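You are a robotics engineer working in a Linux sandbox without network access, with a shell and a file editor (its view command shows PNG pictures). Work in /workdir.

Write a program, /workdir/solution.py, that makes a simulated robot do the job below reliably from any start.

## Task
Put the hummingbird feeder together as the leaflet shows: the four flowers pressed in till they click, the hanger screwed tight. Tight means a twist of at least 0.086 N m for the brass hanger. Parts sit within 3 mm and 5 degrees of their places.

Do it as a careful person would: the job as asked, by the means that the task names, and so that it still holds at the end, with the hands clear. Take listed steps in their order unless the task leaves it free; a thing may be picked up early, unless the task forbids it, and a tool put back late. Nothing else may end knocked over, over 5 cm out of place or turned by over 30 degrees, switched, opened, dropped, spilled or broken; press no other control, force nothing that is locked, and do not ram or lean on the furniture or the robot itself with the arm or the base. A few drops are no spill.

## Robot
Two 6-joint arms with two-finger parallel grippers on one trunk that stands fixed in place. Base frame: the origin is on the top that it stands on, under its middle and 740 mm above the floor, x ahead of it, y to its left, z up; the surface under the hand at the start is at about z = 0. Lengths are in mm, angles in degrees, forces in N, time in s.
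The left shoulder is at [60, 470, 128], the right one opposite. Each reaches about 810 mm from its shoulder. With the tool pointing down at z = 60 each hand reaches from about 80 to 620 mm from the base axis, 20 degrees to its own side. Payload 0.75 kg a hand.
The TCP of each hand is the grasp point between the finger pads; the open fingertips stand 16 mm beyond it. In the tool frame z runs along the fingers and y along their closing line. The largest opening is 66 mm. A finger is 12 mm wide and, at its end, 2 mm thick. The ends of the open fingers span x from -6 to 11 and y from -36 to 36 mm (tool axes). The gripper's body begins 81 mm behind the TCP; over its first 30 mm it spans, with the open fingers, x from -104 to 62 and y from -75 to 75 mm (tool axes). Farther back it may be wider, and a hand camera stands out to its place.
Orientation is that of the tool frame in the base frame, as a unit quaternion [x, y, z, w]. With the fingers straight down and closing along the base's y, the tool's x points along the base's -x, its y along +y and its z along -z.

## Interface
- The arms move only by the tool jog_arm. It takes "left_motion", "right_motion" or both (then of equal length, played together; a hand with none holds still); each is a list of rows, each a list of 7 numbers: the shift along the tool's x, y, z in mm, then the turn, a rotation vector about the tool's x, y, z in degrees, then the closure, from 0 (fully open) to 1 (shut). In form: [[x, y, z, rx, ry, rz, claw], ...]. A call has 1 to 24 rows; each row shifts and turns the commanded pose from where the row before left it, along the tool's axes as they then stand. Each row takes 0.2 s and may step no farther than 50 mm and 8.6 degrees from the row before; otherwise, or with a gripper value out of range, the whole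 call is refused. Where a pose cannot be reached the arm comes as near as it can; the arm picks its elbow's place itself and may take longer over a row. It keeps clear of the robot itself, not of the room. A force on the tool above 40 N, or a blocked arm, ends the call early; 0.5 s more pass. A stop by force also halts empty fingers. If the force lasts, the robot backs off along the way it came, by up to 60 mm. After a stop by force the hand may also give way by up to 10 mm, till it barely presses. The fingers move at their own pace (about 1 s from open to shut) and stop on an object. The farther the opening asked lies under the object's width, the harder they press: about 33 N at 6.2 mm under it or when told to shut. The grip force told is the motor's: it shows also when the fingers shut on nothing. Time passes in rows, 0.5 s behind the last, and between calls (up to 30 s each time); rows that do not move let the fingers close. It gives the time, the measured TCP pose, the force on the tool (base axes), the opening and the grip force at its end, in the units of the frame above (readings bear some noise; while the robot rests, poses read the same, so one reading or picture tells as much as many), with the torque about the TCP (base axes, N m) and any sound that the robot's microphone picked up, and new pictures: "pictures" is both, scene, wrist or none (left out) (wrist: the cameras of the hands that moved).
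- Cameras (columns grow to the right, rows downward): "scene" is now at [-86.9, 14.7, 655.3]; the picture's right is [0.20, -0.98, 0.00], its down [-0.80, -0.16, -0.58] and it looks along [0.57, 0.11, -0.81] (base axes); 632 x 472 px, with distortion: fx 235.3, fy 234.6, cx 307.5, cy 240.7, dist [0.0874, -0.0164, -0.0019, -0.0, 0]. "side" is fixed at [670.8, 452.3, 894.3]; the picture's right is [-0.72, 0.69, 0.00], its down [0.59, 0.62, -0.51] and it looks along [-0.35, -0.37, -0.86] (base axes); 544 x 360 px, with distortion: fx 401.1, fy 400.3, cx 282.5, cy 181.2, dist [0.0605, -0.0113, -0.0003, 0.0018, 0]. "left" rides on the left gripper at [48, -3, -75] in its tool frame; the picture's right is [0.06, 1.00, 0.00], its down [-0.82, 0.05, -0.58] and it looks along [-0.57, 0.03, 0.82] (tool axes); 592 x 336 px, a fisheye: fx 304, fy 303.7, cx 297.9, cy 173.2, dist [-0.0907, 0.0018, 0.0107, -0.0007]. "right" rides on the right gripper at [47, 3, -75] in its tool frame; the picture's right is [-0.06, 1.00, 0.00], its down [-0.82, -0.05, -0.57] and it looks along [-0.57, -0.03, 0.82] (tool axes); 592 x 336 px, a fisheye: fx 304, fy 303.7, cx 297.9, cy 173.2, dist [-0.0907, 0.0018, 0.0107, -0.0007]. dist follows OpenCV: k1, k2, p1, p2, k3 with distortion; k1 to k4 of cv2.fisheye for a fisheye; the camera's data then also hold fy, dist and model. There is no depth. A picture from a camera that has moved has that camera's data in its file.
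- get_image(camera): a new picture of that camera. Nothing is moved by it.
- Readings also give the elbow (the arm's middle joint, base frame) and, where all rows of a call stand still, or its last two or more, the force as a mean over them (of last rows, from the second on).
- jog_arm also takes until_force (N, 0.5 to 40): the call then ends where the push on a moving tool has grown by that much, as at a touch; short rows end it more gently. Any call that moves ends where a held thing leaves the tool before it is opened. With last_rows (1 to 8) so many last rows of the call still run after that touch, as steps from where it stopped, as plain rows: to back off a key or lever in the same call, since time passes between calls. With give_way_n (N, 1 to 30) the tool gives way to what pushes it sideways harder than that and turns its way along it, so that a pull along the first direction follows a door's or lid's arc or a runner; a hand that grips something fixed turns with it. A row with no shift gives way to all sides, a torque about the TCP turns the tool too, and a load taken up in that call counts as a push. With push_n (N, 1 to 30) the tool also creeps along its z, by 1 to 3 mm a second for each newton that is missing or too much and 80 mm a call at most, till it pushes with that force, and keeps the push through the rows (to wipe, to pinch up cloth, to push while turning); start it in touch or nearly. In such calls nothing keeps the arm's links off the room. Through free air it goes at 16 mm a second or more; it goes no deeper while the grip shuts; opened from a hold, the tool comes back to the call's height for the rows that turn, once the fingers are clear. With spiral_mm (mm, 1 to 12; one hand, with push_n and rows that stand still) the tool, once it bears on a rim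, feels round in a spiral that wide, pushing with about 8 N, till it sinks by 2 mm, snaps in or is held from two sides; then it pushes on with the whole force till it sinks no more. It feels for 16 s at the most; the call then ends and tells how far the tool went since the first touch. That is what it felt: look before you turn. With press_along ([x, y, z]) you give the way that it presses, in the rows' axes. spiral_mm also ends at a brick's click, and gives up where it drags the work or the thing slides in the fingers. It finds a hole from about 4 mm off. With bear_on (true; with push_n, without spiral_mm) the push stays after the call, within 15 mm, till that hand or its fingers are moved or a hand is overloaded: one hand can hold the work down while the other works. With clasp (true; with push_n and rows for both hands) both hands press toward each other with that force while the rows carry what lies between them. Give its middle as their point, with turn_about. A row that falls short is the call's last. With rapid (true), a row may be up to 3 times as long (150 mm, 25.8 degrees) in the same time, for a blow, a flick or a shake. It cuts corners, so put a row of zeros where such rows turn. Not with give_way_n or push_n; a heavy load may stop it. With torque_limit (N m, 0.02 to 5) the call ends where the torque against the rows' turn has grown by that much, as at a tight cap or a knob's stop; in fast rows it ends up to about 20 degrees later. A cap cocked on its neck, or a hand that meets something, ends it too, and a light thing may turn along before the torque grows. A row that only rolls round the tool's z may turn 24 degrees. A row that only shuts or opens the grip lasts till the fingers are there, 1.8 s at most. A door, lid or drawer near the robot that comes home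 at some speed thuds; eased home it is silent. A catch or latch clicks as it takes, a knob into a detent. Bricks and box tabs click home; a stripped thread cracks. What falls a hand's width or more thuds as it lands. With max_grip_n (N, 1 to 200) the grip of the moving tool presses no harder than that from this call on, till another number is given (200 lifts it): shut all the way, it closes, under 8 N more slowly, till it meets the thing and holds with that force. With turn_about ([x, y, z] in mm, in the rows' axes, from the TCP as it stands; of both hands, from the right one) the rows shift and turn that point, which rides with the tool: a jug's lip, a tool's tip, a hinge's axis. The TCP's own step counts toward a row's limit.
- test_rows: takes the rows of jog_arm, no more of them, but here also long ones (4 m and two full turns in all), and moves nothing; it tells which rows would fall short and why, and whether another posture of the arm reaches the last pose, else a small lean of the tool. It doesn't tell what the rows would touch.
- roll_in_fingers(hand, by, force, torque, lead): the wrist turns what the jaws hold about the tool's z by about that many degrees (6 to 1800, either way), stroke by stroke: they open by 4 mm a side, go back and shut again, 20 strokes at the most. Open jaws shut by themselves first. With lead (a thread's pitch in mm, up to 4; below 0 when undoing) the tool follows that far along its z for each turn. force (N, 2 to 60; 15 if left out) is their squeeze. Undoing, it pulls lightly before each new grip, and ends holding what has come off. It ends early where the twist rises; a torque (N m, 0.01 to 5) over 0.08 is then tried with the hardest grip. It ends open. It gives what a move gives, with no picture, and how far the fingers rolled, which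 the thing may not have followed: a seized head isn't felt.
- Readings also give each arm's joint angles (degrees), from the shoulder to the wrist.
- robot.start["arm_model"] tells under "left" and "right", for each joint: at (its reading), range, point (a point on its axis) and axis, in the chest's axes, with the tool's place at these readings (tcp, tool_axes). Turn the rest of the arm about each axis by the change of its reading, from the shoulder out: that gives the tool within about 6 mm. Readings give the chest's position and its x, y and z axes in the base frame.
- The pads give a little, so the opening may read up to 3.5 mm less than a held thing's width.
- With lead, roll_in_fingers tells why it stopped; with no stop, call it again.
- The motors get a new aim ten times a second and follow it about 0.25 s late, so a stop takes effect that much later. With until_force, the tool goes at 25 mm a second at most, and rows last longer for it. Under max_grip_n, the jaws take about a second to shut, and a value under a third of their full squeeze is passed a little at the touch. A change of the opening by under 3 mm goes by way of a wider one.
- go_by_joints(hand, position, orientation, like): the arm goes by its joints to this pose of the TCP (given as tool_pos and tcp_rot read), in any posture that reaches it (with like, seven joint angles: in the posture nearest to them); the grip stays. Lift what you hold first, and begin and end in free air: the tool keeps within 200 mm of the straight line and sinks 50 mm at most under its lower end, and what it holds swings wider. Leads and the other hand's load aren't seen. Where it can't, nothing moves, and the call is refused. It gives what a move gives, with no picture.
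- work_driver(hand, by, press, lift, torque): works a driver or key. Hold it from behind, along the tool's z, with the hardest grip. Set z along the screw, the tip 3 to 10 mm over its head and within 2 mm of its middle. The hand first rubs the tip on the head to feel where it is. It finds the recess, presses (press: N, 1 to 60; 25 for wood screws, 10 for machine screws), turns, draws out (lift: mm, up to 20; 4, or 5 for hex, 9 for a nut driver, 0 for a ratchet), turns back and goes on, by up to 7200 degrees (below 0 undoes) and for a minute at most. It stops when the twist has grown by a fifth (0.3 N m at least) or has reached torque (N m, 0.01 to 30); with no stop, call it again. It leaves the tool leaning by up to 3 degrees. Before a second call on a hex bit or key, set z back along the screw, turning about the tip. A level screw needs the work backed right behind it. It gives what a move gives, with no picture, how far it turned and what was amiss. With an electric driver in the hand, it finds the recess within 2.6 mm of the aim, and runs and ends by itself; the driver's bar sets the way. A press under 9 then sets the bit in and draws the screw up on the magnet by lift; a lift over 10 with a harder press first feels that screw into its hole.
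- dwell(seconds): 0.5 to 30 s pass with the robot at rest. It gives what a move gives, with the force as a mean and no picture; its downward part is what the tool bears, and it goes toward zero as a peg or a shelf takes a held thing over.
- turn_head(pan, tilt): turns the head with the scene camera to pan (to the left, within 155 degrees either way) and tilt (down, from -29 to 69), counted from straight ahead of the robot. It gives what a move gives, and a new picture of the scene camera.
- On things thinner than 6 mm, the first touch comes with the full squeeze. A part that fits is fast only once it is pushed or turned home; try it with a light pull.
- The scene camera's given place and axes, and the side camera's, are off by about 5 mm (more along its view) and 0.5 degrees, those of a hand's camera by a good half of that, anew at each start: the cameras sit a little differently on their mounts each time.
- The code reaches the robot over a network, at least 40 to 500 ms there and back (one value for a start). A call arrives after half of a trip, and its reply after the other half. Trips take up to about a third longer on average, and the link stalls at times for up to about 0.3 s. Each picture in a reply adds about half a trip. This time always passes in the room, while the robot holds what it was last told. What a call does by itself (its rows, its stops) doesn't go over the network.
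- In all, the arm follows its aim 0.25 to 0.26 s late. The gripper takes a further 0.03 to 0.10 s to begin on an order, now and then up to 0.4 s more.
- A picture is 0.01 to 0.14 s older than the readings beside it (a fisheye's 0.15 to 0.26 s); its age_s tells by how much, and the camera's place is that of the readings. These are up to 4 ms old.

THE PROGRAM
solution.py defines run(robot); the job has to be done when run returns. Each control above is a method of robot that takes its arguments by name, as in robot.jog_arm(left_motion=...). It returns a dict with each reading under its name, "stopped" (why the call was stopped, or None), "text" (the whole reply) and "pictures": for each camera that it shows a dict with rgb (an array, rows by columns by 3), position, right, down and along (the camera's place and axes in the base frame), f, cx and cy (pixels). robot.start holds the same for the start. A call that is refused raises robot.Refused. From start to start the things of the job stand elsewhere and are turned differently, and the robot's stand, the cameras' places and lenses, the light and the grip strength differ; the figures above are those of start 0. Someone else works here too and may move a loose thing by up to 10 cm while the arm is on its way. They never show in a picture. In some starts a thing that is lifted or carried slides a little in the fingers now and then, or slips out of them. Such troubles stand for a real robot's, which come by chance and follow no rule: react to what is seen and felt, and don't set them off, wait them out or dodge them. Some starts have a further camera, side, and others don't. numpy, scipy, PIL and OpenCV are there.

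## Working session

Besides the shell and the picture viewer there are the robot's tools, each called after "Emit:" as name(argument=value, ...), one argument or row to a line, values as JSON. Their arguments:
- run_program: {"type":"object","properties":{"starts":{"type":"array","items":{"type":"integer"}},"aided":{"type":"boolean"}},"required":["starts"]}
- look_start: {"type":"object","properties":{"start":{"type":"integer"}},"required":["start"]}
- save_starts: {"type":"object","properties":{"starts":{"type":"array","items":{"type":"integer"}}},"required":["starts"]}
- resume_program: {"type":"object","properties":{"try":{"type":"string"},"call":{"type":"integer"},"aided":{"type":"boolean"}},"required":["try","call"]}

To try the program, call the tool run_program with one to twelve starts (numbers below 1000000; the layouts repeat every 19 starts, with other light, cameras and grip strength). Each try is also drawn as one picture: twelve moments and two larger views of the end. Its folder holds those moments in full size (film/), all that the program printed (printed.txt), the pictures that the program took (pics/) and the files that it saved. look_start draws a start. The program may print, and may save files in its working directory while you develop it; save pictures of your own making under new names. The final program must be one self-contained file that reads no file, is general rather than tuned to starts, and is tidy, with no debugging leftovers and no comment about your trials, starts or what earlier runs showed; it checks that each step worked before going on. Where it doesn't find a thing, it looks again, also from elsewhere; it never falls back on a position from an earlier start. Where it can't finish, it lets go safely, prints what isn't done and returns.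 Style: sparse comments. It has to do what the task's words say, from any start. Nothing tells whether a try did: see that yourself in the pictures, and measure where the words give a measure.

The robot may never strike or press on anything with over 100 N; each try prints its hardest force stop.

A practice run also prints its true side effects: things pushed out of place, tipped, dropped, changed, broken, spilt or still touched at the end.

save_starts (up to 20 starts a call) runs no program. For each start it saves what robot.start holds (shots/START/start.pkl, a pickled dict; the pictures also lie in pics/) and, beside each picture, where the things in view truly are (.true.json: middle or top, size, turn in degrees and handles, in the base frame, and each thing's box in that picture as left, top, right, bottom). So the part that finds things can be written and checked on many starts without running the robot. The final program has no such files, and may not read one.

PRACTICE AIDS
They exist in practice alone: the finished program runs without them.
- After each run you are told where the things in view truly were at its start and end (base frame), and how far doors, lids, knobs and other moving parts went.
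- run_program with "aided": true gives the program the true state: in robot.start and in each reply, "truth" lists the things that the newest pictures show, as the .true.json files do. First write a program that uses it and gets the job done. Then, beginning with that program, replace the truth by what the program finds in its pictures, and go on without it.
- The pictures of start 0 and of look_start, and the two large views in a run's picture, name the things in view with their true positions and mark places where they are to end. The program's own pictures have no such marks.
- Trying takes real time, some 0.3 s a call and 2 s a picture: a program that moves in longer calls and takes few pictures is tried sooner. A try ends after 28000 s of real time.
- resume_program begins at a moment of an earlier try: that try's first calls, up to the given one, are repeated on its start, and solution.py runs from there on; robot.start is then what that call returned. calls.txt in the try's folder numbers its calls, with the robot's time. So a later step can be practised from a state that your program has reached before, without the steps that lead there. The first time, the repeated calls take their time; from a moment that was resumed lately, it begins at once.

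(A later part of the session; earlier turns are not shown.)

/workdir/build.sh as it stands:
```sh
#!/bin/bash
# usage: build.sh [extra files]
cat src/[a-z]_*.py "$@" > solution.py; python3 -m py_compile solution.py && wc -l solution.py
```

```bash
cd /workdir; cat src/c_parts.py src/d_arm.py
```

```text
# ---------------------------------------------------------------- parts

@dataclass(eq=False)
class Grip:
    """A way to pinch a part on its axis, with the closing line square to that axis."""
    height: float       # on the part's axis
    pinch: tuple        # where that point lies in the tool frame
    width: float
    opening: float
    leans: tuple        # least and greatest angle between the tool and the part's axis
    cost: float = 0
    yaw: float = None   # of the hand against the part, where the part is not round there


@dataclass(eq=False)
class Kind:
    name: str
    shape: Shape
    outline: list       # (radius, height) of discs that wrap it
    footprint: tuple    # radii between which it shows its colour from above
    marks: tuple        # heights at which it shows most of that colour
    period: float       # it looks the same when turned by this
    grips: list
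    tilts: tuple = (0,)
    count: int = 1
    mouth: float = 0    # its height above the table where it first meets the feeder
    seat: float = 0     # and where it ends
    max_lean: float = 40

    def __post_init__(self):
        self.radius = max(radius for radius, _ in self.outline)
        self.holds = [(grip, lean) for grip in self.grips for lean in range(grip.leans[0], grip.leans[1] + 1, 5)]

    def resting(self, point, tilt, yaw, spin=90):
        """Its pose with its middle over that point of a surface."""
        R = turn(UP, yaw) @ turn(EY, tilt) @ turn(UP, spin)
        return Pose(point - R @ self.shape.middle * LEVEL - min((self.shape.points @ R[2]).min(), 0) * UP, R)


@dataclass(eq=False)
class Thing:
    kind: Kind
    pose: Pose
    place: int = None   # its number in the calibration

    def __post_init__(self):
        self.shape = self.kind.shape


PLATE_TOP, BOARD_TOP = 12.5, 16.0
BOARD_HALF = np.array([105.0, 65.0])
PORTS = circle(47.9, 0, 4)
PERCH = circle(91.9, 13, 300)
PETAL = np.vstack([Pose([7.54, 0, 23.3], turn(EY, -5.3))(lathe((1, -0.67), (1, 0.67), n=32) * [7.22, 7.35, 1]),
                   circle(10.2, 18.2, 20)[[-2, -1, 0, 1, 2]], [[0, 0, 18.2], [0, 0, 22.25]]])
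BOARD = Shape('wood', [lattice([-1, 1], [-1, 1], [0, 1]) * [*BOARD_HALF, BOARD_TOP]])

BASIN = Kind('basin',
             Shape('red', drum=(75, 32), inset=Shape('yellow', [lathe((2.55, 49), (2.55, 77.8), n=16)]),
                   tubes=[(PERCH, 2.4)] + [(rod([76, 0, 13], [88, 0, 13], 8) @ turn(UP, 60 * k), 3.03) for k in range(6)]),
             outline=[(70, 0), (95, 15), (75, 31), (5, 78)], footprint=(86, 98), marks=(12,), period=60,
             grips=[Grip(63, (3, 0, 8), 5.5, 30, (-15, 30))])
COVER = Kind('cover',
             Shape('red', [lathe((73.4, 0), (74.8, 10.6), (72.4, PLATE_TOP), n=120), lathe((16.7, 11), (16.7, 28.7))],
                   rims=[(0, 0, 28.7, 3.65, -1)] + [(x, y, PLATE_TOP, 5.5, -1) for x, y, _ in PORTS]),
             outline=[(75, 0), (75, PLATE_TOP), (17, 28)], footprint=(0, 70), marks=(12,), period=90,
             grips=[Grip(22, (3, 0, 9), 33, 56, (-15, 15))], mouth=68, seat=19.6)
FLOWER = Kind('flower',
              Shape('yellow', [lathe((2.6, 0), (4.44, 2.36), (4.73, 9.1), n=24), lathe((10.1, 9.1), (10.05, 19), n=32)]
                    + [PETAL @ turn(UP, 72 * k) for k in range(5)], rims=[(0, 0, 20.4, 2.7, -1)]),
              outline=[(5, 0), (10, 9), (15, 19), (15, 24)], footprint=(0, 11), marks=(16,), period=72,
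              grips=[Grip(21.5, (3, 0, 8), 27, 46, (-90, 90)), Grip(21.5, (3.5, 0, 12.5), 27, 46, (-10, 10), cost=8),
                     Grip(12.5, (3.5, 0, 12.5), 20, 36, (105, 255))],
              tilts=(0, 74, 180), count=4, mouth=32, seat=23)
CUP = Kind('ant guard cup',
           Shape('green', [lathe((20, 0), (23.8, 22))], rims=[(0, 0, 22, 20.5, -1), (0, 0, 22, 7.5, 1), (0, 0, 22, 3.45, -1)]),
           outline=[(21, 0), (24, 22)], footprint=(0, 20), marks=(14,), period=20,
           grips=[Grip(15, (3, 0, 9), 45, 66, (-180, 175))], tilts=(0, 80, 180), mouth=77.5, seat=48.3)
RING = Grip(66, (0, 0, -4), 4.7, 36, (-30, 30), yaw=0)
HANGER = Kind('hanger',
              Shape('yellow', [lathe((9.1, 0), (9.1, 20.9), (2.14, 25.2), n=32)],
                    [(circle(14.9, 0, 120)[:, [0, 2, 1]] + 66.1 * UP, 2.43), (rod([0, 0, 25.2], [0, 0, 51.2], 32), 2.14)],
                    top=[lathe((9.4, 20.9), (2.14, 25.2), n=32)]),
              outline=[(9, 0), (9, 25), (5, 42), (17, 66), (12, 83)], footprint=(0, 8), marks=(12, 66), period=180,
              grips=[RING, Grip(35, (3.5, 0, 12), 4.3, 30, (-135, -45), yaw=90), Grip(34, (3.5, 0, 12), 4.3, 30, (55, 135), yaw=90)],
              tilts=(0, 96), mouth=77.5, seat=70.3, max_lean=0)
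FINGERTIPS = Grip(23, (3.7, 0, 16), 0, 10, (0, 0))
STEPS = (COVER, FLOWER, CUP, HANGER)
COVER_ON_BASIN = Shape('red', COVER.shape.hulls, [(PERCH - COVER.seat * UP, 2.4)], COVER.shape.rims, (75, PLATE_TOP),
                       Shape('yellow', [BASIN.shape.inset.points - COVER.seat * UP]))


def turned_right(view, kind, found):
    """The fit of the basin or the cover, turned onto its spokes or ports if they show clearly somewhere else."""
    if kind is BASIN:
        spokes = np.vstack([circle(r, 14, 6) for r in (79, 82, 85, 87)])
        red, other = np.vstack([spokes, spokes]), np.vstack([spokes @ turn(UP, 5), spokes @ turn(UP, -5)])
    elif kind is COVER:
        red, other = ((PORTS[:, None] + circle(r, PLATE_TOP, 12)).reshape(-1, 3) for r in (7.5, 3.5))
    else:
        return found
    spins = np.arange(-kind.period / 2, kind.period / 2, 1.5)
    red, other = (view.project((found.pose * Pose(R=turn(UP, spins)))(points)) for points in (red, other))
    step = np.clip(view.sample(view.channel('red'), red) - view.sample(view.channel('red'), other), -0.1, 0.1)
    clarity = (step * view.shows(red) * view.shows(other)).sum(axis=1)
    if clarity.max() < 0.5 + 1.3 * clarity[abs(spins) < 2].max():
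        return found
    return fit(view, found.shape, found.pose * upright([0, 0, 0], spins[np.argmax(clarity)]), reach=6, spin=3)


def locate(view, thing, radius, shift=0, **options):
    """The thing's fit near where it was; if that is poor, the best one within that radius."""
    guess = thing.pose.shifted(shift)
    found = fit(view, thing.shape, guess, **options)
    if found.good(0.8):
        return found
    spins = range(0, 180, 15) if thing.kind is HANGER and guess.tilt < 20 else [0]
    guesses = [guess * upright([0, 0, 0], spin) for spin in spins]
    return max(found, search(view, thing.shape, guesses, radius, **options), key=Fit.merit)


def guesses_toward(view, kind, point, tilt, support, any_spin):
    """Poses of that tilt in which the part, at about that height, would show its colour toward the point."""
    eye, spins = view.pose.p, np.arange(0, kind.period, 22.5)
    if tilt % 180:
        turns = zip(*combinations(np.arange(0, 360, 22.5), spins[::2] if kind is FLOWER or any_spin else 90))
    else:
        turns = ((0, spin) for spin in spins)
    return [pose.shifted(eye + (point - eye) * (mark[2] - eye[2]) / (point[2] - eye[2]) - mark)
            for pose in (kind.resting(support * UP, tilt, yaw, spin) for yaw, spin in turns)
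            for mark in pose(np.outer(kind.marks, UP))]


def recognise(view, kinds, point, room, fallen):
    """The (kind, fit) that best explains the colour seen toward that point, if any does.

    What has fallen may lean on other things in any way."""
    best, best_score = None, 0.25
    for kind in kinds:
        big = kind.radius > 50
        trials = [(tilt, support, False) for tilt in kind.tilts for support in room.supports(point, 45)]
        if fallen and kind is not BASIN and room.touches(Pose(point), balls(-10 * UP, kind.radius + 40)):
            trials += [(tilt, 15, True) for tilt in range(0, 50 if big else 181, 20)]
        for tilt, support, leaning in trials:
            found = search(view, kind.shape, guesses_toward(view, kind, point, tilt, support, leaning), 30 if big else 12,
                           keep=10 if tilt % 180 else 3, tilt=12 if leaning else 8 if big else 2, yaw=12,
                           slack=(15, 15, 15 if big or leaning else 2))
            score = found.share * (1 if kind is BASIN else view.overlap(kind.shape, found.pose)) - 0.1 * leaning
            if leaning:
                rests = room.touches(found.pose, balls(kind.shape.points, 12)) and found.pose(kind.shape.points)[:, 2].min() > -8
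            else:
                rests = support in room.supports(found.pose(kind.shape.middle), 3)
            if found.good(0.6, 30) and score > best_score and rests:
                best, best_score = (kind, turned_right(view, kind, found)), score
    return best


# ---------------------------------------------------------------- arms

# By joint, in degrees: how far friction lets it trail its aim without load, how far it sags at full stretch, how far it may misread.
BAND = np.array([0.25, 0.14, 0.19, 0.05, 0.05, 0.23])
SAG = np.array([0.0, 1.55, 0.7, 0.3, 0.27, 0.0])
BIAS_SPREAD = np.array([1.2, 0.8, 0.8, 3.0, 2.0, 2.5])
STIFFNESS = np.array([43, 265, 227, 10.4, 37, 10.4]) * 1e3 * np.radians(1) ** 2
OPENING = 66.0
SIGHT = unit([-0.42, 0, 0.89])

# One finger in the tool frame, with y counted from its pad: the corners of its tip, then those of its root.
FINGER = np.array([[-1.2, 0, 16], [8.7, 0, 16], [8.7, 1.83, 16], [-1.2, 1.83, 16],
                   [-28.85, 7.7, -60], [17, 7.7, -40], [19.75, 26.65, -40], [-28.85, 26.65, -60]])
KNUCKLE = lathe((10.6, 4), (10.6, 29), n=24)[:, [0, 2, 1]] + [14, 0, -46]


def hand_turn(yaw, lean=0.0):
    """Fingers down with the camera facing the way of yaw; lean swings the tips that way too."""
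    return turn(UP, yaw) @ turn(EY, 180 - lean)


def both_fingers(points, width):
    return [(points + width / 2 * EY) * [1, side, 1] for side in (1, -1)]


def fingers(width):
    return Shape('dark', both_fingers(FINGER, width) + both_fingers(KNUCKLE, width))


def balls(points, radius):
    points = np.reshape(points, (-1, 3))
    return np.c_[points, np.full(len(points), radius)]


def hand_balls(*widths):
    """Balls (x, y, z, radius) that outline the hand at these openings."""
    edges = FINGER[:4] + np.reshape([0, 0.08, 0.17, 0.3, 0.5, 0.75, 1], (-1, 1, 1)) * (FINGER[4:] - FINGER[:4])
    body = [balls(lattice(np.linspace(-104, 62, 8), np.linspace(-75, 75, 7), -81), 10), balls([48, 0, -75], 27),
            balls(lattice(np.linspace(-104, 62, 4), np.linspace(-75, 75, 4), -125), 14), balls([0, 0, -190], 55)]
    return np.vstack(body + [balls(both_fingers(edges, width), 0) for width in widths]
                     + [balls(both_fingers(KNUCKLE.mean(axis=0), width), 16) for width in widths])


class Chain:
    """Nominal kinematics of one arm, with all joints at zero when it points straight up."""

    def __init__(self, model, chest):
        points = np.array(model['point']) + chest
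        self.shoulder = points[1]
        upper, fore = points[3] - points[1], points[5] - points[3]
        self.bend = angle(upper, UP) * np.sign(upper[:2] @ (upper + fore)[:2]) - model['at'][1]
        self.upper, self.fore, self.hand = norm(upper), norm(fore), norm(np.array(model['tcp']) + chest - points[5])
        self.low, self.high = np.delete(model['range'], 2, axis=0).T
        self.low[2] = self.bend + 3

    def frames(self, q):
        q = np.moveaxis(q, -1, 0)
        R1 = turn(UP, q[0])
        R3 = R1 @ turn(EY, q[1] + q[2])
        R5 = R3 @ turn(UP, q[3]) @ turn(EY, q[4])
        elbow = self.shoulder + self.upper * (R1 @ turn(EY, q[1] + self.bend))[..., 2]
        wrist = elbow + self.fore * R3[..., 2]
        axes = [UP, R1[..., 1], R1[..., 1], R3[..., 2], R5[..., 1], R5[..., 2]]
        points = [self.shoulder, self.shoulder, elbow, wrist, wrist, wrist]
        return Pose(wrist + self.hand * R5[..., 2], R5 @ turn(UP, q[5])), axes, points

    def pose(self, q):
        return self.frames(q)[0]

    def jacobian(self, q, point):
        _, axes, points = self.frames(q)
        return np.radians(np.c_[np.cross(axes, point - np.array(points)), axes].T)

    def sag(self, q):
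        pose, axes, points = self.frames(q)
        links = ((points[1] + points[2]) / 2, 0.8, 2), ((points[2] + points[3]) / 2, 0.9, 4), ((points[3] + pose.p) / 2, 0.9, 6)
        load = sum(mass * np.cross(axes, place - np.array(points))[:, 2] * (np.arange(6) < joints) for place, mass, joints in links)
        return SAG * load / [1, 1160, 495, 90, 90, 1]

    def band(self, q):
        return BAND + 0.5 * abs(self.sag(q))

    def joints(self, pose, roll_near=0.0):
        """Joint angles for the pose; out of reach, those that point the stretched arm at it."""
        wrist = pose.p - self.hand * pose.axis - self.shoulder
        a, b, d = self.upper, self.fore, norm(wrist)
        swivel = heading(wrist)
        lift = angle(wrist, UP) - np.degrees(np.arccos(np.clip((a * a + d * d - b * b) / (2 * a * d), -1, 1))) - self.bend
        elbow = np.degrees(np.arccos(np.clip((d * d - a * a - b * b) / (2 * a * b), -1, 1))) + self.bend
        W = transpose(turn(UP, swivel) @ turn(EY, lift + elbow)) @ pose.R
        roll = roll_near + wrap(180 - heading(W[..., 2, :]) - roll_near)
        return np.stack([swivel, lift, elbow, heading(W[..., 2]), angle(W[..., 2], UP), roll], axis=-1)

    def allows(self, q, margin=0):
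        return ((q > self.low + margin) & (q < self.high - margin)).all(axis=-1)

    def strain(self, pose):
        """A cost that grows toward the arm's limits and is infinite beyond."""
        q = self.joints(pose)
        cost = ((q[..., 3] / 60) ** 2 + (q[..., 5] / 100) ** 2 + (excess(45, q[..., 4]) / 12) ** 2
                + (excess(self.bend + 45, q[..., 2]) / 10) ** 2)
        return np.where(self.allows(q, np.array([20, 4, 21, 55, 7, 15])) & (q[..., 4] > 15), cost, np.inf)

    def within_reach(self, pose):
        wrist = pose.p - self.hand * pose.axis - self.shoulder
        reach = np.sqrt(excess((self.upper + self.fore - 6) ** 2, wrist[..., 2] ** 2))
        return pose.shifted(-unit(wrist * LEVEL) * excess(norm(wrist * LEVEL), reach)[..., None])


class Arm:
    """One arm. q is what its joints read, aim what they were told, and bias how far they truly lie from q."""

    def __init__(self, robot, side, both):
        self.robot, self.side, self.both = robot, side, both
        self.chain = Chain(robot.start['arm_model'][side], np.array(robot.start['chest position']))
        self.home = Pose(self.chain.shoulder + [240, 0, 100], hand_turn(0))
        self.bias, self.trim, self.play = np.zeros((3, 6))
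        self.opening, self.heard = OPENING, ''
        self.held = self.grip = self.in_hand = None
        self.read(robot.start)
        self.aim, self.in_step = self.q + self.chain.sag(self.q), False
        self.told_mount = self.mount = self.chain.pose(self.q).inv() * View(robot.start['pictures'][side]).pose

    def read(self, reply):
        tool = Pose(reply[self.side + '_tool_pos'], Rotation.from_quat(reply[self.side + '_tcp_rot']).as_matrix())
        self.q = self.chain.joints(tool)
        self.width = reply[self.side + '_grip_width']
        self.twist = -tool.axis @ reply[self.side + '_torque']

    def take(self, reply):
        self.heard += str(reply.get('heard') or '')
        for arm in self.both:
            arm.read(reply)

    @property
    def pose(self):
        return self.chain.pose(self.q + self.bias)

    @property
    def holding(self):
        return self.opening == 0 and self.width > max(2, self.grip.width - 12)

    def balls(self):
        """The outline of the hand and what it holds, in the tool frame."""
        load = [balls(self.in_hand(lathe(*self.held.kind.outline, n=16)), 0)] if self.held else []
        return np.vstack([hand_balls(max(self.width, self.opening))] + load)

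    def rows_to(self, aim):
        rolls = np.array_equal(aim[:5], self.aim[:5])
        for n in range(1, 200):
            poses = self.chain.pose(np.linspace(self.aim, aim, n + 1))
            steps = poses[:-1].inv() * poses[1:]
            turns = np.degrees(log(steps.R))
            if norm(steps.p).max() < 42 and norm(turns).max() < (20 if rolls else 8):
                return np.c_[steps.p, turns].round(4).tolist()

    def send(self, aims, wait=2):
        """Runs the command through these joint angles, then lets some rows pass."""
        rows = []
        for aim in aims:
            rows += self.rows_to(aim)
            self.play, self.aim = self.within_band(self.play + aim - self.aim, aim), aim
        rows = [row + [1 - self.opening / OPENING] for row in rows + [[0] * 6] * wait]
        for first in range(0, len(rows), 24):
            reply = self.robot.jog_arm(**{self.side + '_motion': rows[first:first + 24]})
            self.take(reply)
            if reply['stopped'] or 'out of reach' in reply['text']:
                self.aim = self.q + self.chain.sag(self.q) * ('now the measured one' not in reply['text'])
                self.in_step = False
                raise Setback(f"the {self.side} arm stopped: {reply['stopped'] or 'out of reach'}")

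    def within_band(self, play, q):
        return np.clip(play, -self.chain.band(q), self.chain.band(q))

    def resting_aim(self, q):
        return q + self.trim + self.chain.sag(q)

    def follow(self, path, wait=2, learn=True):
        """Leads the joints along the path, ahead of their friction and sag."""
        aims, play, last = [], self.play, self.q
        for q in path - self.bias:
            moved = abs(q - last) > 0.04
            play, last = np.where(moved, self.chain.band(q) * np.sign(q - last), play), np.where(moved, q, last)
            aims.append(self.resting_aim(q) + play)
        self.send(aims, wait)
        if learn:
            self.trim = self.trim + 0.5 * np.clip(path[-1] - self.bias - self.q, -0.8, 0.8)

    def line(self, pose, step=10, wait=2, learn=True):
        error = self.pose.error_to(pose)
        n = int(max(norm(error[:3]) / step, np.degrees(norm(error[3:])) / 5)) + 1
        path = self.chain.joints(self.pose.moved(np.linspace(0, error, n + 1)[1:]), self.q[5])
        if not self.chain.allows(path - self.bias).all() or abs(path[-1, 3] - self.q[3]) > 120:
            raise Setback(f'the {self.side} arm cannot reach')
        self.follow(path, wait, learn)

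    def settle(self, pose, within):
        for _ in range(3):
            error = self.pose.error_to(pose)
            if norm(error[:3]) > within or np.degrees(norm(error[3:])) > 2:
                self.line(pose)

    def turn_joints(self, change, rows=1):
        """Turns only these joints, so that the others stay stuck where they are."""
        slack = (self.chain.band(self.aim) * np.sign(change) - self.play) * (change != 0)
        self.send(np.linspace(self.aim + slack, self.aim + slack + change, rows + 1)[1:])

    def nudge(self, point, shift):
        """Shifts a point that rides with the hand sideways by the two light wrist joints, which stick least."""
        goal, local = point + shift, self.pose.inv()(point)
        for _ in range(3):
            point = self.pose(local)
            if norm((goal - point)[:2]) < 0.3:
                break
            J = self.chain.jacobian(self.q + self.bias, point)[:2, 3:5]
            self.turn_joints(np.r_[0, 0, 0, np.linalg.solve(J.T @ J + 0.1 * np.eye(2), J.T @ (goal - point)[:2]), 0])

    def dip_per_degree(self, point):
        return self.chain.jacobian(self.q + self.bias, point)[:3, 1]

    def dip(self, point, depth):
        self.turn_joints(np.r_[0, -depth / self.dip_per_degree(point)[2], 0, 0, 0, 0], rows=4)

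    def pushing_aim(self, q, force):
        """The aim that makes the hand at q press straight down with that force."""
        return self.resting_aim(q) - force * self.chain.jacobian(q, self.chain.pose(q).p)[2] / STIFFNESS

    def press(self, force):
        self.send(np.linspace(self.aim, self.pushing_aim(self.q, force), 4)[1:], wait=1)

    def open(self, width):
        self.opening = width
        self.send([], wait=1)

    def go_home_by_joints(self):
        """Also makes the command known again after a stop."""
        aim = self.chain.joints(self.home)
        self.take(self.robot.go_by_joints(hand=self.side, position=self.home.p.tolist(), like=np.insert(aim, 2, 0).tolist(),
                                          orientation=Rotation.from_matrix(self.home.R).as_quat().tolist()))
        self.aim, self.trim, self.in_step = aim, np.zeros(6), True
        self.play = self.within_band(aim - self.resting_aim(self.q), aim)

    def look(self):
        view = View(self.robot.get_image(camera=self.side)['pictures'][self.side])
        view.q, view.pose = self.q, self.pose * self.mount
        return view.without([(fingers(self.width), self.pose)])

    def find_fingers(self):
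        """Sets the camera's place on the hand by where it sees the open fingers."""
        view = View(self.robot.get_image(camera=self.side)['pictures'][self.side])
        view.pose = self.told_mount
        view.hidden[:] = 255
        view.hidden[:215, 90:-90] = view.hidden[:300, 200:-200] = 0
        found = fit(view, fingers(self.width), Pose(), reach=24, slack=3, tilt=0.3, spin=0.3)
        if found.good():
            self.mount = found.pose.inv() * self.told_mount


class Calibration:
    """Learns both arms' joint biases from their views of big parts that stand on the table."""

    def __init__(self, arms):
        self.arms, self.places, self.sights = arms, [], []
        for arm in arms:
            arm.bias = np.zeros(6)

    def add(self, thing, sights):
        """Takes (arm, view, fit) triples of one moment; False if they contradict the earlier ones and are left out."""
        seen, kept = sights[0][2].pose, len(self.sights)
        if thing.place is None or norm((seen.p - thing.pose.p)[:2]) > 25:
            thing.place = len(self.places)
            self.places.append(np.array([*seen.p[:2], seen.yaw]))
        middle = Pose(thing.shape.middle)
        for arm, view, found in sights:
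            weight = np.linalg.inv(found.spread(view) + np.diag(np.square([0.5] * 3 + [0.003] * 3)))
            self.sights.append((arm, view.q, arm.mount * view.pose.inv() * found.pose * middle, middle, weight, thing.place))
        agreed = self.solve() < 250
        if not agreed:
            del self.sights[kept:]
            self.solve()
        for arm, view, _ in sights:
            view.pose = arm.chain.pose(view.q + arm.bias) * arm.mount
        return agreed

    def pose(self, place):
        return upright([*self.places[place][:2], 0], self.places[place][2])

    def solve(self):
        """Gives the worst view's squared misfit."""
        n = 12 + 3 * len(self.places)
        for _ in range(5):
            H, g, worst = np.diag(np.r_[np.tile(BIAS_SPREAD, 2) ** -2.0, np.full(n - 12, 1e-6)]), np.zeros(n), 0
            g[:12] = -H[:12, :12] @ np.concatenate([arm.bias for arm in self.arms])
            for arm, q, in_hand, middle, weight, place in self.sights:
                seen = arm.chain.pose(q + arm.bias) * in_hand
                error = seen.error_to(self.pose(place) * middle)
                J = np.zeros((6, n))
                first = 6 * self.arms.index(arm)
                J[:, first:first + 6] = arm.chain.jacobian(q + arm.bias, seen.p)
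                J[[0, 1, 5], 12 + 3 * place + np.arange(3)] = -1, -1, -np.radians(1)
                misfit = error @ weight @ error
                weighted = J.T @ weight / np.sqrt(1 + misfit / 20)
                H, g, worst = H + weighted @ J, g + weighted @ error, max(worst, misfit)
            step = np.linalg.solve(H, g)
            for k, arm in enumerate(self.arms):
                arm.bias = arm.bias + step[6 * k:6 * k + 6]
            self.places = [place + move for place, move in zip(self.places, step[12:].reshape(-1, 3))]
        return worst
```

```bash
cd /workdir; cat src/a_geom.py src/b_vision.py; cat exp/logger.py exp/drops.py
```

```text
"""Assembles the hummingbird feeder: cover, four flowers, ant guard cup, brass hanger."""
import copy
from dataclasses import dataclass

import cv2
import numpy as np
from scipy import ndimage
from scipy.spatial import cKDTree
from scipy.spatial.transform import Rotation

EX, EY, UP = np.eye(3)
LEVEL = EX + EY
SKEW = np.cross(np.eye(3), np.eye(3)[:, None]).reshape(3, 9)


class Setback(Exception):
    """A step did not go as planned; the job looks round again and replans."""


# ---------------------------------------------------------------- geometry

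def norm(v):
    return np.sqrt(np.square(v).sum(axis=-1))


def unit(v):
    return np.asarray(v, float) / (norm(v)[..., None] + 1e-30)


def apply(R, v):
    return (R @ np.asarray(v, float)[..., None])[..., 0]


def transpose(R):
    return np.swapaxes(R, -1, -2)


def turn(axis, degrees):
    K = (unit(axis) @ SKEW).reshape(np.shape(axis)[:-1] + (3, 3))
    a = np.radians(degrees)[..., None, None]
    return np.eye(3) + np.sin(a) * K + (1 - np.cos(a)) * (K @ K)


def exp(rotvec):
    return turn(rotvec, np.degrees(norm(rotvec)))


def log(R):
    return Rotation.from_matrix(np.array(R)).as_rotvec()


def angle(a, b):
    return np.degrees(np.arccos(np.clip((unit(a) * unit(b)).sum(axis=-1), -1, 1)))


def swing(a, b):
    """The smallest rotation that takes direction a to direction b."""
    return turn(np.cross(a, unit(b) + [1e-9, 2e-9, 0]), angle(a, b))


def heading(v):
    return np.degrees(np.arctan2(v[..., 1], v[..., 0]))


def wrap(degrees, period=360):
    return (degrees + period / 2) % period - period / 2


def excess(value, limit=0):
    return np.maximum(value - limit, 0)


def combinations(*values):
    return [grid.ravel() for grid in np.meshgrid(*values, indexing='ij')]


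class Pose:
    """A rigid pose, or a batch of them."""

    def __init__(self, p=(0, 0, 0), R=np.eye(3)):
        self.p, self.R = np.asarray(p, float), np.asarray(R, float)
        if self.p.shape[:-1] != self.R.shape[:-2]:
            batch = np.broadcast_shapes(self.p.shape[:-1], self.R.shape[:-2])
            self.p, self.R = np.broadcast_to(self.p, batch + (3,)), np.broadcast_to(self.R, batch + (3, 3))

    def __len__(self):
        return len(self.p)

    def __getitem__(self, index):
        return Pose(self.p[index], self.R[index])

    def __mul__(self, other):
        return Pose(apply(self.R, other.p) + self.p, self.R @ other.R)

    def __call__(self, points):
        points = np.asarray(points, float)
        return points @ transpose(self.R) + (self.p[..., None, :] if points.ndim > 1 else self.p)

    def inv(self):
        return Pose(-apply(transpose(self.R), self.p), transpose(self.R))

    def shifted(self, by):
        return Pose(self.p + by, self.R)

    def backed(self, by):
        return self.shifted(-by * self.axis)

    def error_to(self, other):
        return np.concatenate([other.p - self.p, log(other.R @ transpose(self.R))], axis=-1)

    def moved(self, step):
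        return Pose(self.p + step[..., :3], exp(step[..., 3:]) @ self.R)

    @property
    def axis(self):
        return self.R[..., 2]

    @property
    def yaw(self):
        return heading(self.R[..., 0])

    @property
    def tilt(self):
        return angle(self.axis, UP)


def upright(p, yaw):
    return Pose(p, turn(UP, yaw))


def circle(r, z=0.0, n=48):
    a = np.arange(n) * 2 * np.pi / n
    return np.c_[r * np.cos(a), r * np.sin(a), np.full(n, z)]


def lathe(*profile, n=48):
    return np.vstack([circle(r, z, n) for r, z in profile])


def rod(a, b, n):
    return np.linspace(np.array(a, float), np.array(b, float), n)


def lattice(xs, ys, zs):
    return np.stack(combinations(xs, ys, zs), axis=-1).astype(float)


# ---------------------------------------------------------------- pictures

# Linear colour measures; the least of them falls off where a part of that colour ends.
CHANNELS = {'red': [(1, -1, 0)], 'green': [(-0.5, 1, -0.5)], 'yellow': [(-0.3, 1, -0.85), (0.45, 0, -0.45)],
            'wood': [(1, 0, -1)], 'dark': [(-0.2, -0.3, -0.5)]}
FIXED = 0.02


def disc(size):
    return cv2.getStructuringElement(cv2.MORPH_ELLIPSE, (size, size))


def large_patches(mask, area):
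    _, labels, stats, _ = cv2.connectedComponentsWithStats(np.uint8(mask))
    large = stats[:, cv2.CC_STAT_AREA] > area
    large[0] = False
    return np.uint8(large[labels])


class View:
    """A picture with its camera's pose, and a mask of the pixels that tell nothing."""

    def __init__(self, picture):
        self.rgb = picture['rgb'].astype(np.float32)
        self.f = np.array([picture['f'], picture.get('fy', picture['f'])])
        self.centre = np.array([picture['cx'], picture['cy']])
        self.dist = np.r_[picture.get('dist', []), np.zeros(5)][:5]
        self.fisheye = picture.get('model') == 'fisheye'
        axes = np.array([picture['right'], picture['down'], picture['along']]).T
        self.pose = Pose(picture['position'], exp(log(axes)))
        self.light = float(np.percentile(self.rgb.max(axis=2), 80))
        top, low = self.rgb.max(axis=2), self.rgb.min(axis=2)
        dark = np.uint8((top < 0.42 * self.light) & (top - low < 0.06 * self.light + 0.12 * top))
        self.robot = large_patches(cv2.morphologyEx(dark, cv2.MORPH_OPEN, disc(3)), 1500) * np.uint8(255)
        self.hidden = np.zeros_like(self.robot)
        self.cache = {}

    def project(self, points):
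        return self.pixels(self.pose.inv()(points))

    def pixels(self, rays):
        x, y, z = np.moveaxis(rays, -1, 0)
        k = self.dist
        if self.fisheye:
            r = np.hypot(x, y) + 1e-12
            t = np.minimum(np.arctan2(r, z), 1.6)
            s = t * np.polyval([k[3], k[2], k[1], k[0], 1], t * t) / r
            return np.stack([x * s, y * s], -1) * self.f + self.centre
        z = np.maximum(z, 1e-3)
        x, y = x / z, y / z
        r2 = np.minimum(x * x + y * y, 3)
        s = np.polyval([k[4], k[1], k[0], 1], r2)
        return np.stack([x * s + 2 * k[2] * x * y + k[3] * (r2 + 2 * x * x),
                         y * s + 2 * k[3] * x * y + k[2] * (r2 + 2 * y * y)], -1) * self.f + self.centre

    def channel(self, colour):
        if colour not in self.cache:
            self.cache[colour] = np.min([self.rgb @ np.float32(mix) for mix in CHANNELS[colour]], axis=0) / self.light
        return self.cache[colour]

    def mask(self, colour):
        """255 where the picture has that colour; brass counts as yellow."""
        if (colour, 'mask') not in self.cache:
            r, g, b = np.moveaxis(np.log(cv2.GaussianBlur(self.rgb, (0, 0), 0.6) + 0.05 * self.light), -1, 0)
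            if colour == 'red':
                thin = cv2.morphologyEx(r - g, cv2.MORPH_TOPHAT, disc(7))
                found = (r - g > 0.25 + 2 * np.maximum(g - b, (b - g) / 2)) | (thin > 0.13) & (r > g) & (g - b < 0.04)
            elif colour == 'green':
                found = (g - r > 0.15) & (g - b > 0.1)
            elif colour == 'yellow':
                found = (g - b > 0.2) & (g - b > 1.6 * (r - g) + 0.15) & (r - g > -0.12)
            else:
                found = (r - b > 0.2) & (r - g > 0.05) & (g - b > 0.05)
            self.cache[colour, 'mask'] = np.uint8(found) * np.uint8(255)
        return self.cache[colour, 'mask']

    def distances(self, colour):
        """Each pixel's distance from the nearest border of that colour."""
        if (colour, 'distance') not in self.cache:
            border = cv2.morphologyEx(self.mask(colour), cv2.MORPH_GRADIENT, np.ones((2, 2)))
            self.cache[colour, 'distance'] = cv2.distanceTransform(~border, cv2.DIST_L2, 3)
        return self.cache[colour, 'distance']

    @staticmethod
    def sample(image, uv, outside=0):
        uv = np.float32(uv).reshape(len(uv), -1, 2)
        values = cv2.remap(image, uv, None, cv2.INTER_LINEAR, borderMode=cv2.BORDER_CONSTANT, borderValue=outside)
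        return values[:, 0] if uv.shape[1] == 1 else values

    def shows(self, uv):
        return self.sample(self.hidden, uv, outside=255) == 0

    def silhouette(self, shape, pose, margin=0):
        mask = np.zeros_like(self.hidden)
        for hull in shape.solids:
            corners = cv2.convexHull(np.int32(np.clip(self.project(pose(hull)), -3000, 3000) * 8))
            cv2.fillConvexPoly(mask, corners, 255, shift=3)
        for line, radius in shape.tubes:
            line = pose(line)
            width = 2 * radius * self.f[0] / norm(line - self.pose.p).mean()
            corners = np.int32(np.clip(self.project(line), -3000, 3000) * 8)
            cv2.polylines(mask, [corners], False, 255, int(np.clip(width, 1, 99)), shift=3)
        return cv2.dilate(mask, disc(2 * margin + 1))

    def overlap(self, shape, pose):
        """How well the model's silhouette and the patch of its colour cover each other, from 0 to 1."""
        model = self.silhouette(shape, pose) & ~self.hidden & ~self.robot
        patch = self.mask(shape.colour) & self.silhouette(shape, pose, 8) & ~self.hidden
        return np.count_nonzero(model & patch) / (np.count_nonzero(model | patch) + 1)

    def without(self, things, margin=2):
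        """The same view with these (shape, pose) pairs masked out."""
        view = copy.copy(self)
        for shape, pose in things:
            view.hidden = view.hidden | self.silhouette(shape, pose, margin)
        return view

    def without_robot(self):
        view = copy.copy(self)
        view.hidden = self.hidden | cv2.dilate(self.robot, disc(5))
        return view


class Shape:
    """A part's model: convex pieces and tubes give its outline, rims are round edges within it.

    A drum (radius, height) hides the tubes behind it; an inset is a piece of another colour.
    Of a polished part only the top keeps its colour when seen from above."""

    def __init__(self, colour, hulls=(), tubes=(), rims=(), drum=None, inset=None, top=None):
        self.colour, self.hulls, self.tubes, self.rims = colour, list(hulls), list(tubes), list(rims)
        self.drum, self.inset, self.top = drum, inset, top
        self.solids = self.hulls + (inset.hulls if inset else [])
        if drum:
            self.solids.append(lathe((drum[0], 0), drum))
        self.points = np.vstack(self.solids + [line for line, _ in self.tubes])
        self.middle = (self.points.min(axis=0) + self.points.max(axis=0)) / 2
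        self.radius = norm(self.points[:, :2]).max()

    def behind_drum(self, points, eye):
        radius, height = self.drum or (0, 0)
        sight = eye - points
        top = np.clip((height - points[:, 2]) / np.maximum(sight[:, 2], 1e-6), 0, 1)
        nearest = np.clip(-(points * sight)[:, :2].sum(axis=1) / norm(sight[:, :2]) ** 2, 0, top)
        return norm((points + nearest[:, None] * sight)[:, :2]) < radius

    def shows_top_only(self, eye):
        return self.top and angle(eye - self.top[0][0] * UP, UP) < 28

    def edges(self, eye, step):
        """Edge points seen from the eye, about step radians apart, and their outward normals."""
        look = swing(UP, self.middle - eye)
        found, fences = [], []
        for hull in self.top if self.shows_top_only(eye) else self.hulls:
            local = (hull - eye) @ look
            corners = hull[cv2.convexHull(np.float32(1e3 * local[:, :2] / local[:, 2:]), returnPoints=False)[:, 0]]
            after = np.roll(corners, -1, axis=0)
            normals = np.cross(unit(after - eye), unit(corners - eye))
            ends = np.cumsum(norm(normals))
            at = np.arange(step / 2, ends[-1], step)
            k = np.searchsorted(ends, at)
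            back = ((ends[k] - at) / norm(normals)[k])[:, None]
            fences.append(unit(normals))
            found.append((after[k] + back * (corners[k] - after[k]), fences[-1][k]))
        for line, radius in self.tubes:
            sights = unit(line - eye)
            side = unit(np.cross(np.gradient(line, axis=0), sights))
            walked = np.cumsum(norm(np.gradient(sights, axis=0))) // step
            spaced = (np.diff(walked, prepend=-1) > 0) & ~self.behind_drum(line, eye)
            found += [((line + radius * s)[spaced], s[spaced]) for s in (side, -side)]
        points, normals = (np.vstack(x) for x in zip(*found))
        beside = unit(unit(points - eye) + np.reshape([0.15, 1], (2, 1, 1)) * step * normals)
        free = np.ones(len(points), bool)
        for fence in fences:
            free &= (beside @ fence.T).max(axis=2).min(axis=0) > 0
        for line, radius in self.tubes:
            free &= (beside @ unit(line - eye).T < np.cos(radius / norm(line - eye))).all(axis=(0, 2))
        found = [(points[free], normals[free])]
        for x, y, z, radius, outward in self.rims:
            if eye[2] - z > 0.3 * norm(eye - [x, y, z]):
                radial = circle(1, n=max(10, int(2 * np.pi * radius / norm(eye - [x, y, z]) / step)))
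                ring = [x, y, z] + radius * radial
                found.append((ring, outward * unit(np.cross(np.cross(UP, radial), eye - ring))))
        return tuple(np.vstack(x) for x in zip(*found))


def match_edges(view, shape, pose, reach):
    """Visible model edge points, their normals, and how many pixels off the picture has them (nan if nowhere)."""
    camera = pose.inv() * view.pose
    f = view.f[0]
    points, normals = shape.edges(camera.p, 3 / f)
    offsets = np.arange(-reach - 2.5, reach + 2.6, 0.5)
    if not len(points):
        return points, normals, np.zeros(0)
    uv = view.pixels((unit(points - camera.p)[:, None] + normals[:, None] * offsets[:, None] / f) @ camera.R)
    blind = ~view.shows(uv)
    seen = ~blind[:, len(offsets) // 2 - 3:len(offsets) // 2 + 4].any(axis=1)
    profile = view.sample(view.channel(shape.colour), uv)
    drop = np.zeros_like(profile)
    drop[:, 2:-2] = profile[:, :-4] - profile[:, 4:]
    usable = ~ndimage.maximum_filter1d(blind, 7, axis=1) & (abs(offsets) <= reach)
    if shape.colour != 'dark':
        seen &= view.sample(view.robot, uv[:, len(offsets) // 2 - 3]) < 128
        coloured = view.sample(view.mask(shape.colour), uv) > 60
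        usable &= np.roll(ndimage.maximum_filter1d(coloured, 7, axis=1), 2, axis=1)
    usable &= drop >= ndimage.maximum_filter1d(drop, 3, axis=1)
    best = np.argmax(drop * usable / (1 + (offsets / reach) ** 2), axis=1)
    rows = np.arange(len(best))
    near = np.clip(best[:, None] + np.arange(-3, 4), 0, len(offsets) - 1)
    weight = np.maximum(drop[rows[:, None], near] - 0.5 * drop[rows, best][:, None], 0) + 1e-9
    off = (weight * offsets[near]).sum(axis=1) / weight.sum(axis=1)
    off[~usable[rows, best] | (drop[rows, best] < 0.03)] = np.nan
    return points[seen], normals[seen], off[seen]


class Fit:
    """A fitted pose, with the number and the share of the model's edge points that the pictures bear out."""

    def __init__(self, shape, pose, share=0.0, count=0, info=None):
        self.shape, self.pose, self.share, self.count, self.info = shape, pose, share, count, info

    def good(self, share=0.55, count=20):
        return self.share >= share and self.count >= count

    def merit(self):
        return self.share * self.count

    def spread(self, view):
        """Its covariance about the part's middle; distance and tilt suffer most from edges that are seen a little off."""
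        sight = self.pose(self.shape.middle) - view.pose.p
        pixel = norm(sight) / view.f[0]
        doubt = (0.2 + 8 * (1 - self.share) ** 2 + bool(self.shape.top)) * pixel / self.shape.radius
        floor = np.diag(np.square([0.2 * pixel] * 3 + [2 * doubt] * 3))
        floor[:3, :3] += np.outer(sight, sight) * doubt ** 2
        return np.linalg.inv(self.info + np.diag([1e-4] * 3 + [1] * 3)) + floor


def fit(view, shape, guess, reach=10, slack=15, tilt=6, spin=30, yaw=0):
    """Moves the model from the guess onto the view's edges.

    Reach is in pixels and slack in mm; tilt, spin (about its axis) and yaw (about the vertical) are in degrees."""
    slack = np.ones(3) * slack
    if shape.shows_top_only(guess.inv()(view.pose.p)):
        slack[2] = tilt = FIXED
    freedoms = np.radians(np.vstack([tilt * np.eye(3), spin * guess.axis, yaw * UP]))
    prior = np.zeros((6, 6))
    prior[:3, :3] = np.diag(1 / np.square(slack))
    prior[3:, 3:] = np.linalg.inv(freedoms.T @ freedoms)
    centre, back = Pose(shape.middle), Pose(-shape.middle)
    pose = start = guess * centre
    for span in [r for r in (24, 24, 16, 10, 10, 6, 4) if r <= reach] + [3, 2, 2]:
        rows = []
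        for piece in filter(None, (shape, shape.inset)):
            points, normals, off = match_edges(view, piece, pose * back, span)
            arms, normals = (points - shape.middle) @ pose.R.T, normals @ pose.R.T
            scale = view.f[0] / norm(arms + pose.p - view.pose.p)
            rows.append(np.c_[np.c_[normals, np.cross(arms, normals)] * scale[:, None], off])
        rows = np.vstack(rows)
        matched = rows[np.isfinite(rows[:, 6])]
        if len(matched) < 8:
            return Fit(shape, guess)
        J, off = matched[:, :6], matched[:, 6]
        move, noise = np.zeros(6), max(0.5, span / 4)
        for scale in (2, 1, 0.7, 0.5):
            weight = 1 / (1 + ((off - J @ move) / (scale * span / 2.5)) ** 2) ** 2 / noise ** 2
            info = J.T @ (J * weight[:, None])
            move = np.linalg.solve(info + prior, J.T @ (weight * off) + prior @ pose.error_to(start))
        pose = pose.moved(move)
    count = int((abs(off - J @ move) < 1).sum())
    return Fit(shape, pose * back, count / len(rows), count, info)


def search(view, shape, guesses, radius, keep=3, **options):
    """The best fit from the likeliest of these guesses, each tried at level shifts up to that radius."""
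    ranked = []
    for guess in guesses:
        eye = guess.inv()(view.pose.p)
        scale = norm(eye - shape.middle) / view.f[0]
        points = guess(shape.edges(eye, 3 / view.f[0])[0])
        points = points[::len(points) // 70 + 1]
        pitch = max(2.5 * scale, radius / 14)
        ticks = np.arange(-int(radius / pitch), int(radius / pitch) + 1) * pitch
        shifts = lattice(ticks, ticks, 0)
        shifts = shifts[norm(shifts) <= radius]
        uv = view.project(points + shifts[:, None])
        cost = np.minimum(view.sample(view.distances(shape.colour), uv) / (2 * pitch / scale), 1)
        cost = np.where(view.shows(uv), cost, 0.6).mean(axis=1) + 0.05 * norm(shifts) / (radius + 1)
        ranked.append((cost.min(), guess.shifted(shifts[np.argmin(cost)]), pitch / scale))
    ranked.sort(key=lambda entry: entry[0])
    fits = [fit(view, shape, guess, reach=max(6, 2.5 * pitch), **options) for _, guess, pitch in ranked[:keep]]
    return max(fits, key=Fit.merit)


import pickle, time, traceback
CLOCK_LIMIT = 1100


class Logged:
    def __init__(s, robot, out=None):
        s.robot, s.start, s.Refused, s.log, s.pics, s.arms, s.last = robot, robot.start, robot.Refused, [], [], [], robot.start
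        s.out, s.depth, s.seen, s.keep = out or open('notes.txt', 'w'), 0, [], out is None

    def __getattr__(s, name):
        def call(**k):
            if s.last.get('clock', 0) > CLOCK_LIMIT: raise TimeoutError('clock')
            r = getattr(s.robot, name)(**k)
            if 'left_tool_pos' in r:
                s.last = {a: b for a, b in r.items() if a not in ('pictures', 'text')}
                s.log.append(dict(call=name, args=k, r=s.last, aim={a.side: a.aim.copy() for a in s.arms}, play={a.side: a.play.copy() for a in s.arms}, trim={a.side: a.trim.copy() for a in s.arms}))
                extra = [l for l in r['text'].split('\n') if l and not l.startswith(('left_', 'right_', 'clock', 'chest', 'head pan', 'left joints allow', 'right joints allow', 'truth'))]
                if extra and name != 'turn_head': s.say('>>', ' | '.join(extra)[:400])
            else:
                s.log.append(dict(call=name, args=k))
            for h, p in (r.get('pictures') or {}).items():
                pic = {a: b for a, b in p.items() if a != 'rgb'}
                pic['jpg'] = cv2.imencode('.jpg', p['rgb'][..., ::-1], [cv2.IMWRITE_JPEG_QUALITY, 96, cv2.IMWRITE_JPEG_SAMPLING_FACTOR, 0x111111])[1]
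                p['n'] = len(s.pics)
                s.pics.append(dict(h=h, pic=pic, truth=r.get('truth'), r=s.last, n=len(s.log), bias={a.side: a.bias.copy() for a in s.arms}, mount={a.side: a.mount.__dict__ for a in s.arms}, fits=[]))
            if r.get('truth'): s.seen = r['truth']
            return r
        return call

    def say(s, *a):
        with np.printoptions(precision=1, suppress=True, linewidth=200):
            print('[%d %.0fs p%d]' % (len(s.log), s.last.get('clock', 0), len(s.pics) - 1) + ' ' * s.depth, *[text(x) for x in a], file=s.out, flush=True)

    def save(s, name='log.pkl'):
        pickle.dump(dict(log=s.log, pics=s.pics, start={a: b for a, b in s.start.items() if a != 'pictures'}), open(name, 'wb'))


def text(x):
    if isinstance(x, (float, np.floating)): return '%.2f' % x
    if isinstance(x, Arm): return x.side
    if isinstance(x, Kind): return x.name
    if isinstance(x, Thing): return x.kind.name.split()[-1] + text(x.pose)
    if isinstance(x, Pose): return '<%d poses>' % len(x) if x.p.ndim > 1 else '<%.1f %.1f %.1f y%.0f t%.1f>' % (*x.p, x.yaw, x.tilt)
    if isinstance(x, Fit): return 'fit%s %.2f/%d' % (text(x.pose), x.share, x.count)
    if isinstance(x, Grip): return 'grip%.0f' % x.height
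    if isinstance(x, View): return 'p%s' % x.n
    if isinstance(x, (list, tuple)): return '(' + ' '.join(text(y) for y in x) + ')'
    if isinstance(x, np.ndarray) and x.size > 8: return '..'
    return str(x)


LOG = [None]


def trace(owner, name, before=True, after=None):
    orig = owner[name] if isinstance(owner, dict) else getattr(owner, name)
    skip = 0 if isinstance(owner, dict) else 1 - (owner is Arm)
    def wrapper(*a, **k):
        L = LOG[0]
        if before: L.say(name, *a[skip:])
        L.depth += 1
        try:
            r = orig(*a, **k)
        except Setback as e:
            if not hasattr(e, 'told'): e.told = L.say('SETBACK', str(e))
            raise
        finally:
            L.depth -= 1
        if after: L.say(name, '->', *after(r, *a))
        return r
    if isinstance(owner, dict): owner[name] = wrapper
    else: setattr(owner, name, wrapper)


def note_fit(view, kind, found):
    if view.n is not None: LOG[0].pics[view.n]['fits'].append((kind.name.split()[-1] if found.shape is not COVER_ON_BASIN else 'feeder', found.pose.__dict__, view.pose.__dict__, found.share, found.count))
    return view, kind, found


def true(thing):
    near = [t for t in LOG[0].seen if thing.kind.name.split()[-1] == t['name'].split()[-1]]
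    if not near: return ''
    t = min(near, key=lambda t: norm(np.array(t['centre']) - thing.pose(thing.kind.shape.middle)))
    return 'true', np.array(t['centre']), t['yaw'], t['tilt'], t['foot_top_z'], 'err', thing.pose(thing.kind.shape.middle) - t['centre']


_view_init = View.__init__
def view_init(s, picture):
    _view_init(s, picture); s.n = picture.get('n')
View.__init__ = view_init
for _n in 'advance reach_for close_on lift set_down let_go recover put_aside lower_and_let_go mount enter line_up accept make_fast screw stroke'.split():
    if hasattr(Job, _n): trace(Job, _n)
trace(Job, 'check_hold', False, lambda r, s, arm, view: (*note_fit(view, arm.held.kind, r), 'in hand', arm.in_hand, 'w', arm.width))
trace(Job, 'measure', False, lambda r, s, arm, thing: (thing, s.room.base, 'rel', s.room.base.pose.inv() * thing.pose, true(thing), true(s.room.base)))
trace(Planner, 'plan', False, lambda r, s, thing, *a: (r[0], thing.kind.holds[r[1]], *r[2:]))
trace(Planner, 'basin_spot', False, lambda r, *a: r)
for _n in 'survey inspect forget calibrate'.split(): trace(Finder, _n)
trace(Finder, 'register', False, lambda r, s, thing, sights: (thing, true(thing), *([a.bias for a in s.room.arms] if thing.kind in (BASIN, COVER) else [])))
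trace(Calibration, 'solve', False, lambda r, s: (r,))
trace(Room, 'find_board', False, lambda r, s, view: ('board', s.board))
trace(Room, 'travel', False, lambda r, s, arm, goal: (arm, goal, 'err', goal.error_to(arm.pose) * [1, 1, 1, 57.3, 57.3, 57.3], arm.q))
trace(Arm, 'line', False, lambda r, s, goal, *a: (s, goal, 'err', goal.error_to(s.pose) * [1, 1, 1, 57.3, 57.3, 57.3], 'F', np.array(LOG[0].last[s.side + '_wrist_force'])))
trace(Arm, 'nudge', False, lambda r, s, point, shift: (s, shift, s.pose(s.in_hand.p) - point - shift))
trace(Arm, 'dip', False, lambda r, s, point, depth: (s, depth, s.pose(s.in_hand.p) - point, 'F', np.array(LOG[0].last[s.side + '_wrist_force'])))
trace(Arm, 'press', False, lambda r, s, force: (s, force, s.pose, 'F', np.array(LOG[0].last[s.side + '_wrist_force']), s.heard))
trace(Arm, 'open', False, lambda r, s, width: (s, width, s.width))
trace(Arm, 'find_fingers', False, lambda r, s: (s, s.mount.p - s.told_mount.p))
trace(globals(), 'locate', False, lambda r, view, thing, *a: note_fit(view, thing.kind, r))
trace(globals(), 'recognise', False, lambda r, view, kinds, point, *a: (point, note_fit(view, *r) if r else None))
_send = Arm.send
def send(s, aims, wait=2):
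    _send(s, aims, wait)
    if s.grip is HANGER.grips[0] and not s.held and s.opening == 0 and len(aims): LOG[0].say('tw', s.q[5], s.twist, s.pose.p, 'F', np.array(LOG[0].last[s.side + '_wrist_force']), s.width)
Arm.send = send


def run(robot, out=None):
    robot = LOG[0] = Logged(robot, out)
    job = Job(robot)
    robot.arms = job.arms
    try:
        job.run()
    except Exception:
        robot.say(traceback.format_exc())
        print(traceback.format_exc()[-200:])
    if out is None: robot.save()
    return job


# dev: let parts fall near the feeder on purpose, to practise the recovery
CLOCK_LIMIT = 1350
_mount = Job.mount
def mount(s, arm, seat, hand):
    if not hasattr(s, 'rng'):
        s.rng = np.random.default_rng(int(np.sum(s.robot.start['pictures']['left']['rgb'], dtype=np.int64)))
        s.todo = {COVER: int(s.rng.random() < 0.55), FLOWER: 2, CUP: 1, HANGER: 1}
    kind = arm.held.kind
    if s.todo[kind] and (kind is not FLOWER or s.rng.random() < 0.6):
        s.todo[kind] -= 1
        d = s.rng.uniform(0, 150 if kind is COVER else 60 if kind is FLOWER else 100)
        away = unit((arm.pose.p - seat.p) * LEVEL)
        s.room.travel(arm, s.carrying_to(arm, seat.shifted((kind.mouth - kind.seat + 18 + 10 * (d > 20)) * UP + d * away), hand))
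        LOG[0].say('DROP', kind, d)
        print('DROP', kind.name, round(d))
        arm.open(min(66, arm.width + 14))
        arm.open(0)
        raise Setback('dropped')
    _mount(s, arm, seat, hand)
Job.mount = mount
```

```bash
cd /workdir; ./build.sh; cat sk.sh; ls runs/016_start122; grep -n "screw\|accept\|SETBACK\|stroke\|measure ->" runs/016_start122/notes.txt | awk -F'screw' '{print}' | sed -n '/screw/,$p' | cut -c1-260 | head -40
```

```text
1747 solution.py
#!/bin/bash
# sk.sh run pattern-from [max lines] : skeleton of the notes after the pattern
sed -n "/$2/,\$p" runs/$1/notes.txt | grep "SETB\|register\|plan ->\|measure ->\|screw\|make_fast\|accept\|DROP\|>> \|close_on" | sed 's/cover<[^>]*> //; s/(true \(\[[^]]*\]\) \([-0-9]*\)\.00 \([0-9]*\) ([^)]*) err \(\[[^]]*\]\))/T\1 y\2 t\3 E\4/; s/(true.*//; s/  */ /g' | cut -c1-${4:-170} | head -${3:-40}
calls.txt
film
film.png
log.pkl
notes.txt
pics
printed.txt
solution.py
960:[585 849s p227]   screw right hanger<244.9 -10.8 74.1 y90 t0.7>
962:[586 854s p227]    stroke right hanger<244.9 -10.8 74.1 y90 t0.7>
977:[599 875s p227]    stroke right hanger<239.8 -9.8 70.3 y-80 t0.0>
990:[610 893s p227]    stroke right hanger<241.1 -10.3 70.3 y100 t0.0>
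1003:[621 911s p227]    stroke right hanger<239.2 -9.9 70.3 y-79 t0.0>
1017:[633 930s p227]    stroke right hanger<239.1 -10.9 70.3 y100 t0.0>
1031:[645 949s p227]    stroke right hanger<237.3 -11.2 70.3 y-79 t0.0>
1043:[655 966s p227]    stroke right hanger<237.1 -12.5 70.3 y101 t0.0>
1056:[666 984s p227]    stroke right hanger<235.1 -13.6 70.3 y-79 t0.0>
1070:[678 1003s p227]    stroke right hanger<233.7 -14.0 70.3 y101 t0.0>
1082:[687 1018s p227]    accept right hanger<230.8 -17.4 70.3 y48 t0.0> 2.50
1087:[689 1018s p229]     measure -> hanger<213.8 -18.3 68.5 y48 t0.0> cover<224.4 -5.9 19.6 y156 t0.0> rel <4.7 15.6 48.9 y-109 t0.0> (true [224.  -5. 111.] 55.00 0 (70.00 153.00) err [-10.2 -13.3  -2. ]) (true [224.  -5.  34.] -114.00 0 (20.00 48.00) err [ 0
1088:[689 1018s p229]     SETBACK the hanger does not sit right
1100:[694 1033s p231]   SETBACK the hanger is not where it was
1166:[750 1117s p258]  SETBACK no hanger is to be seen
1228:[803 1194s p284]  SETBACK no hanger is to be seen
1289:[856 1268s p310]  SETBACK no hanger is to be seen
1351:[909 1343s p336]  SETBACK no hanger is to be seen
```

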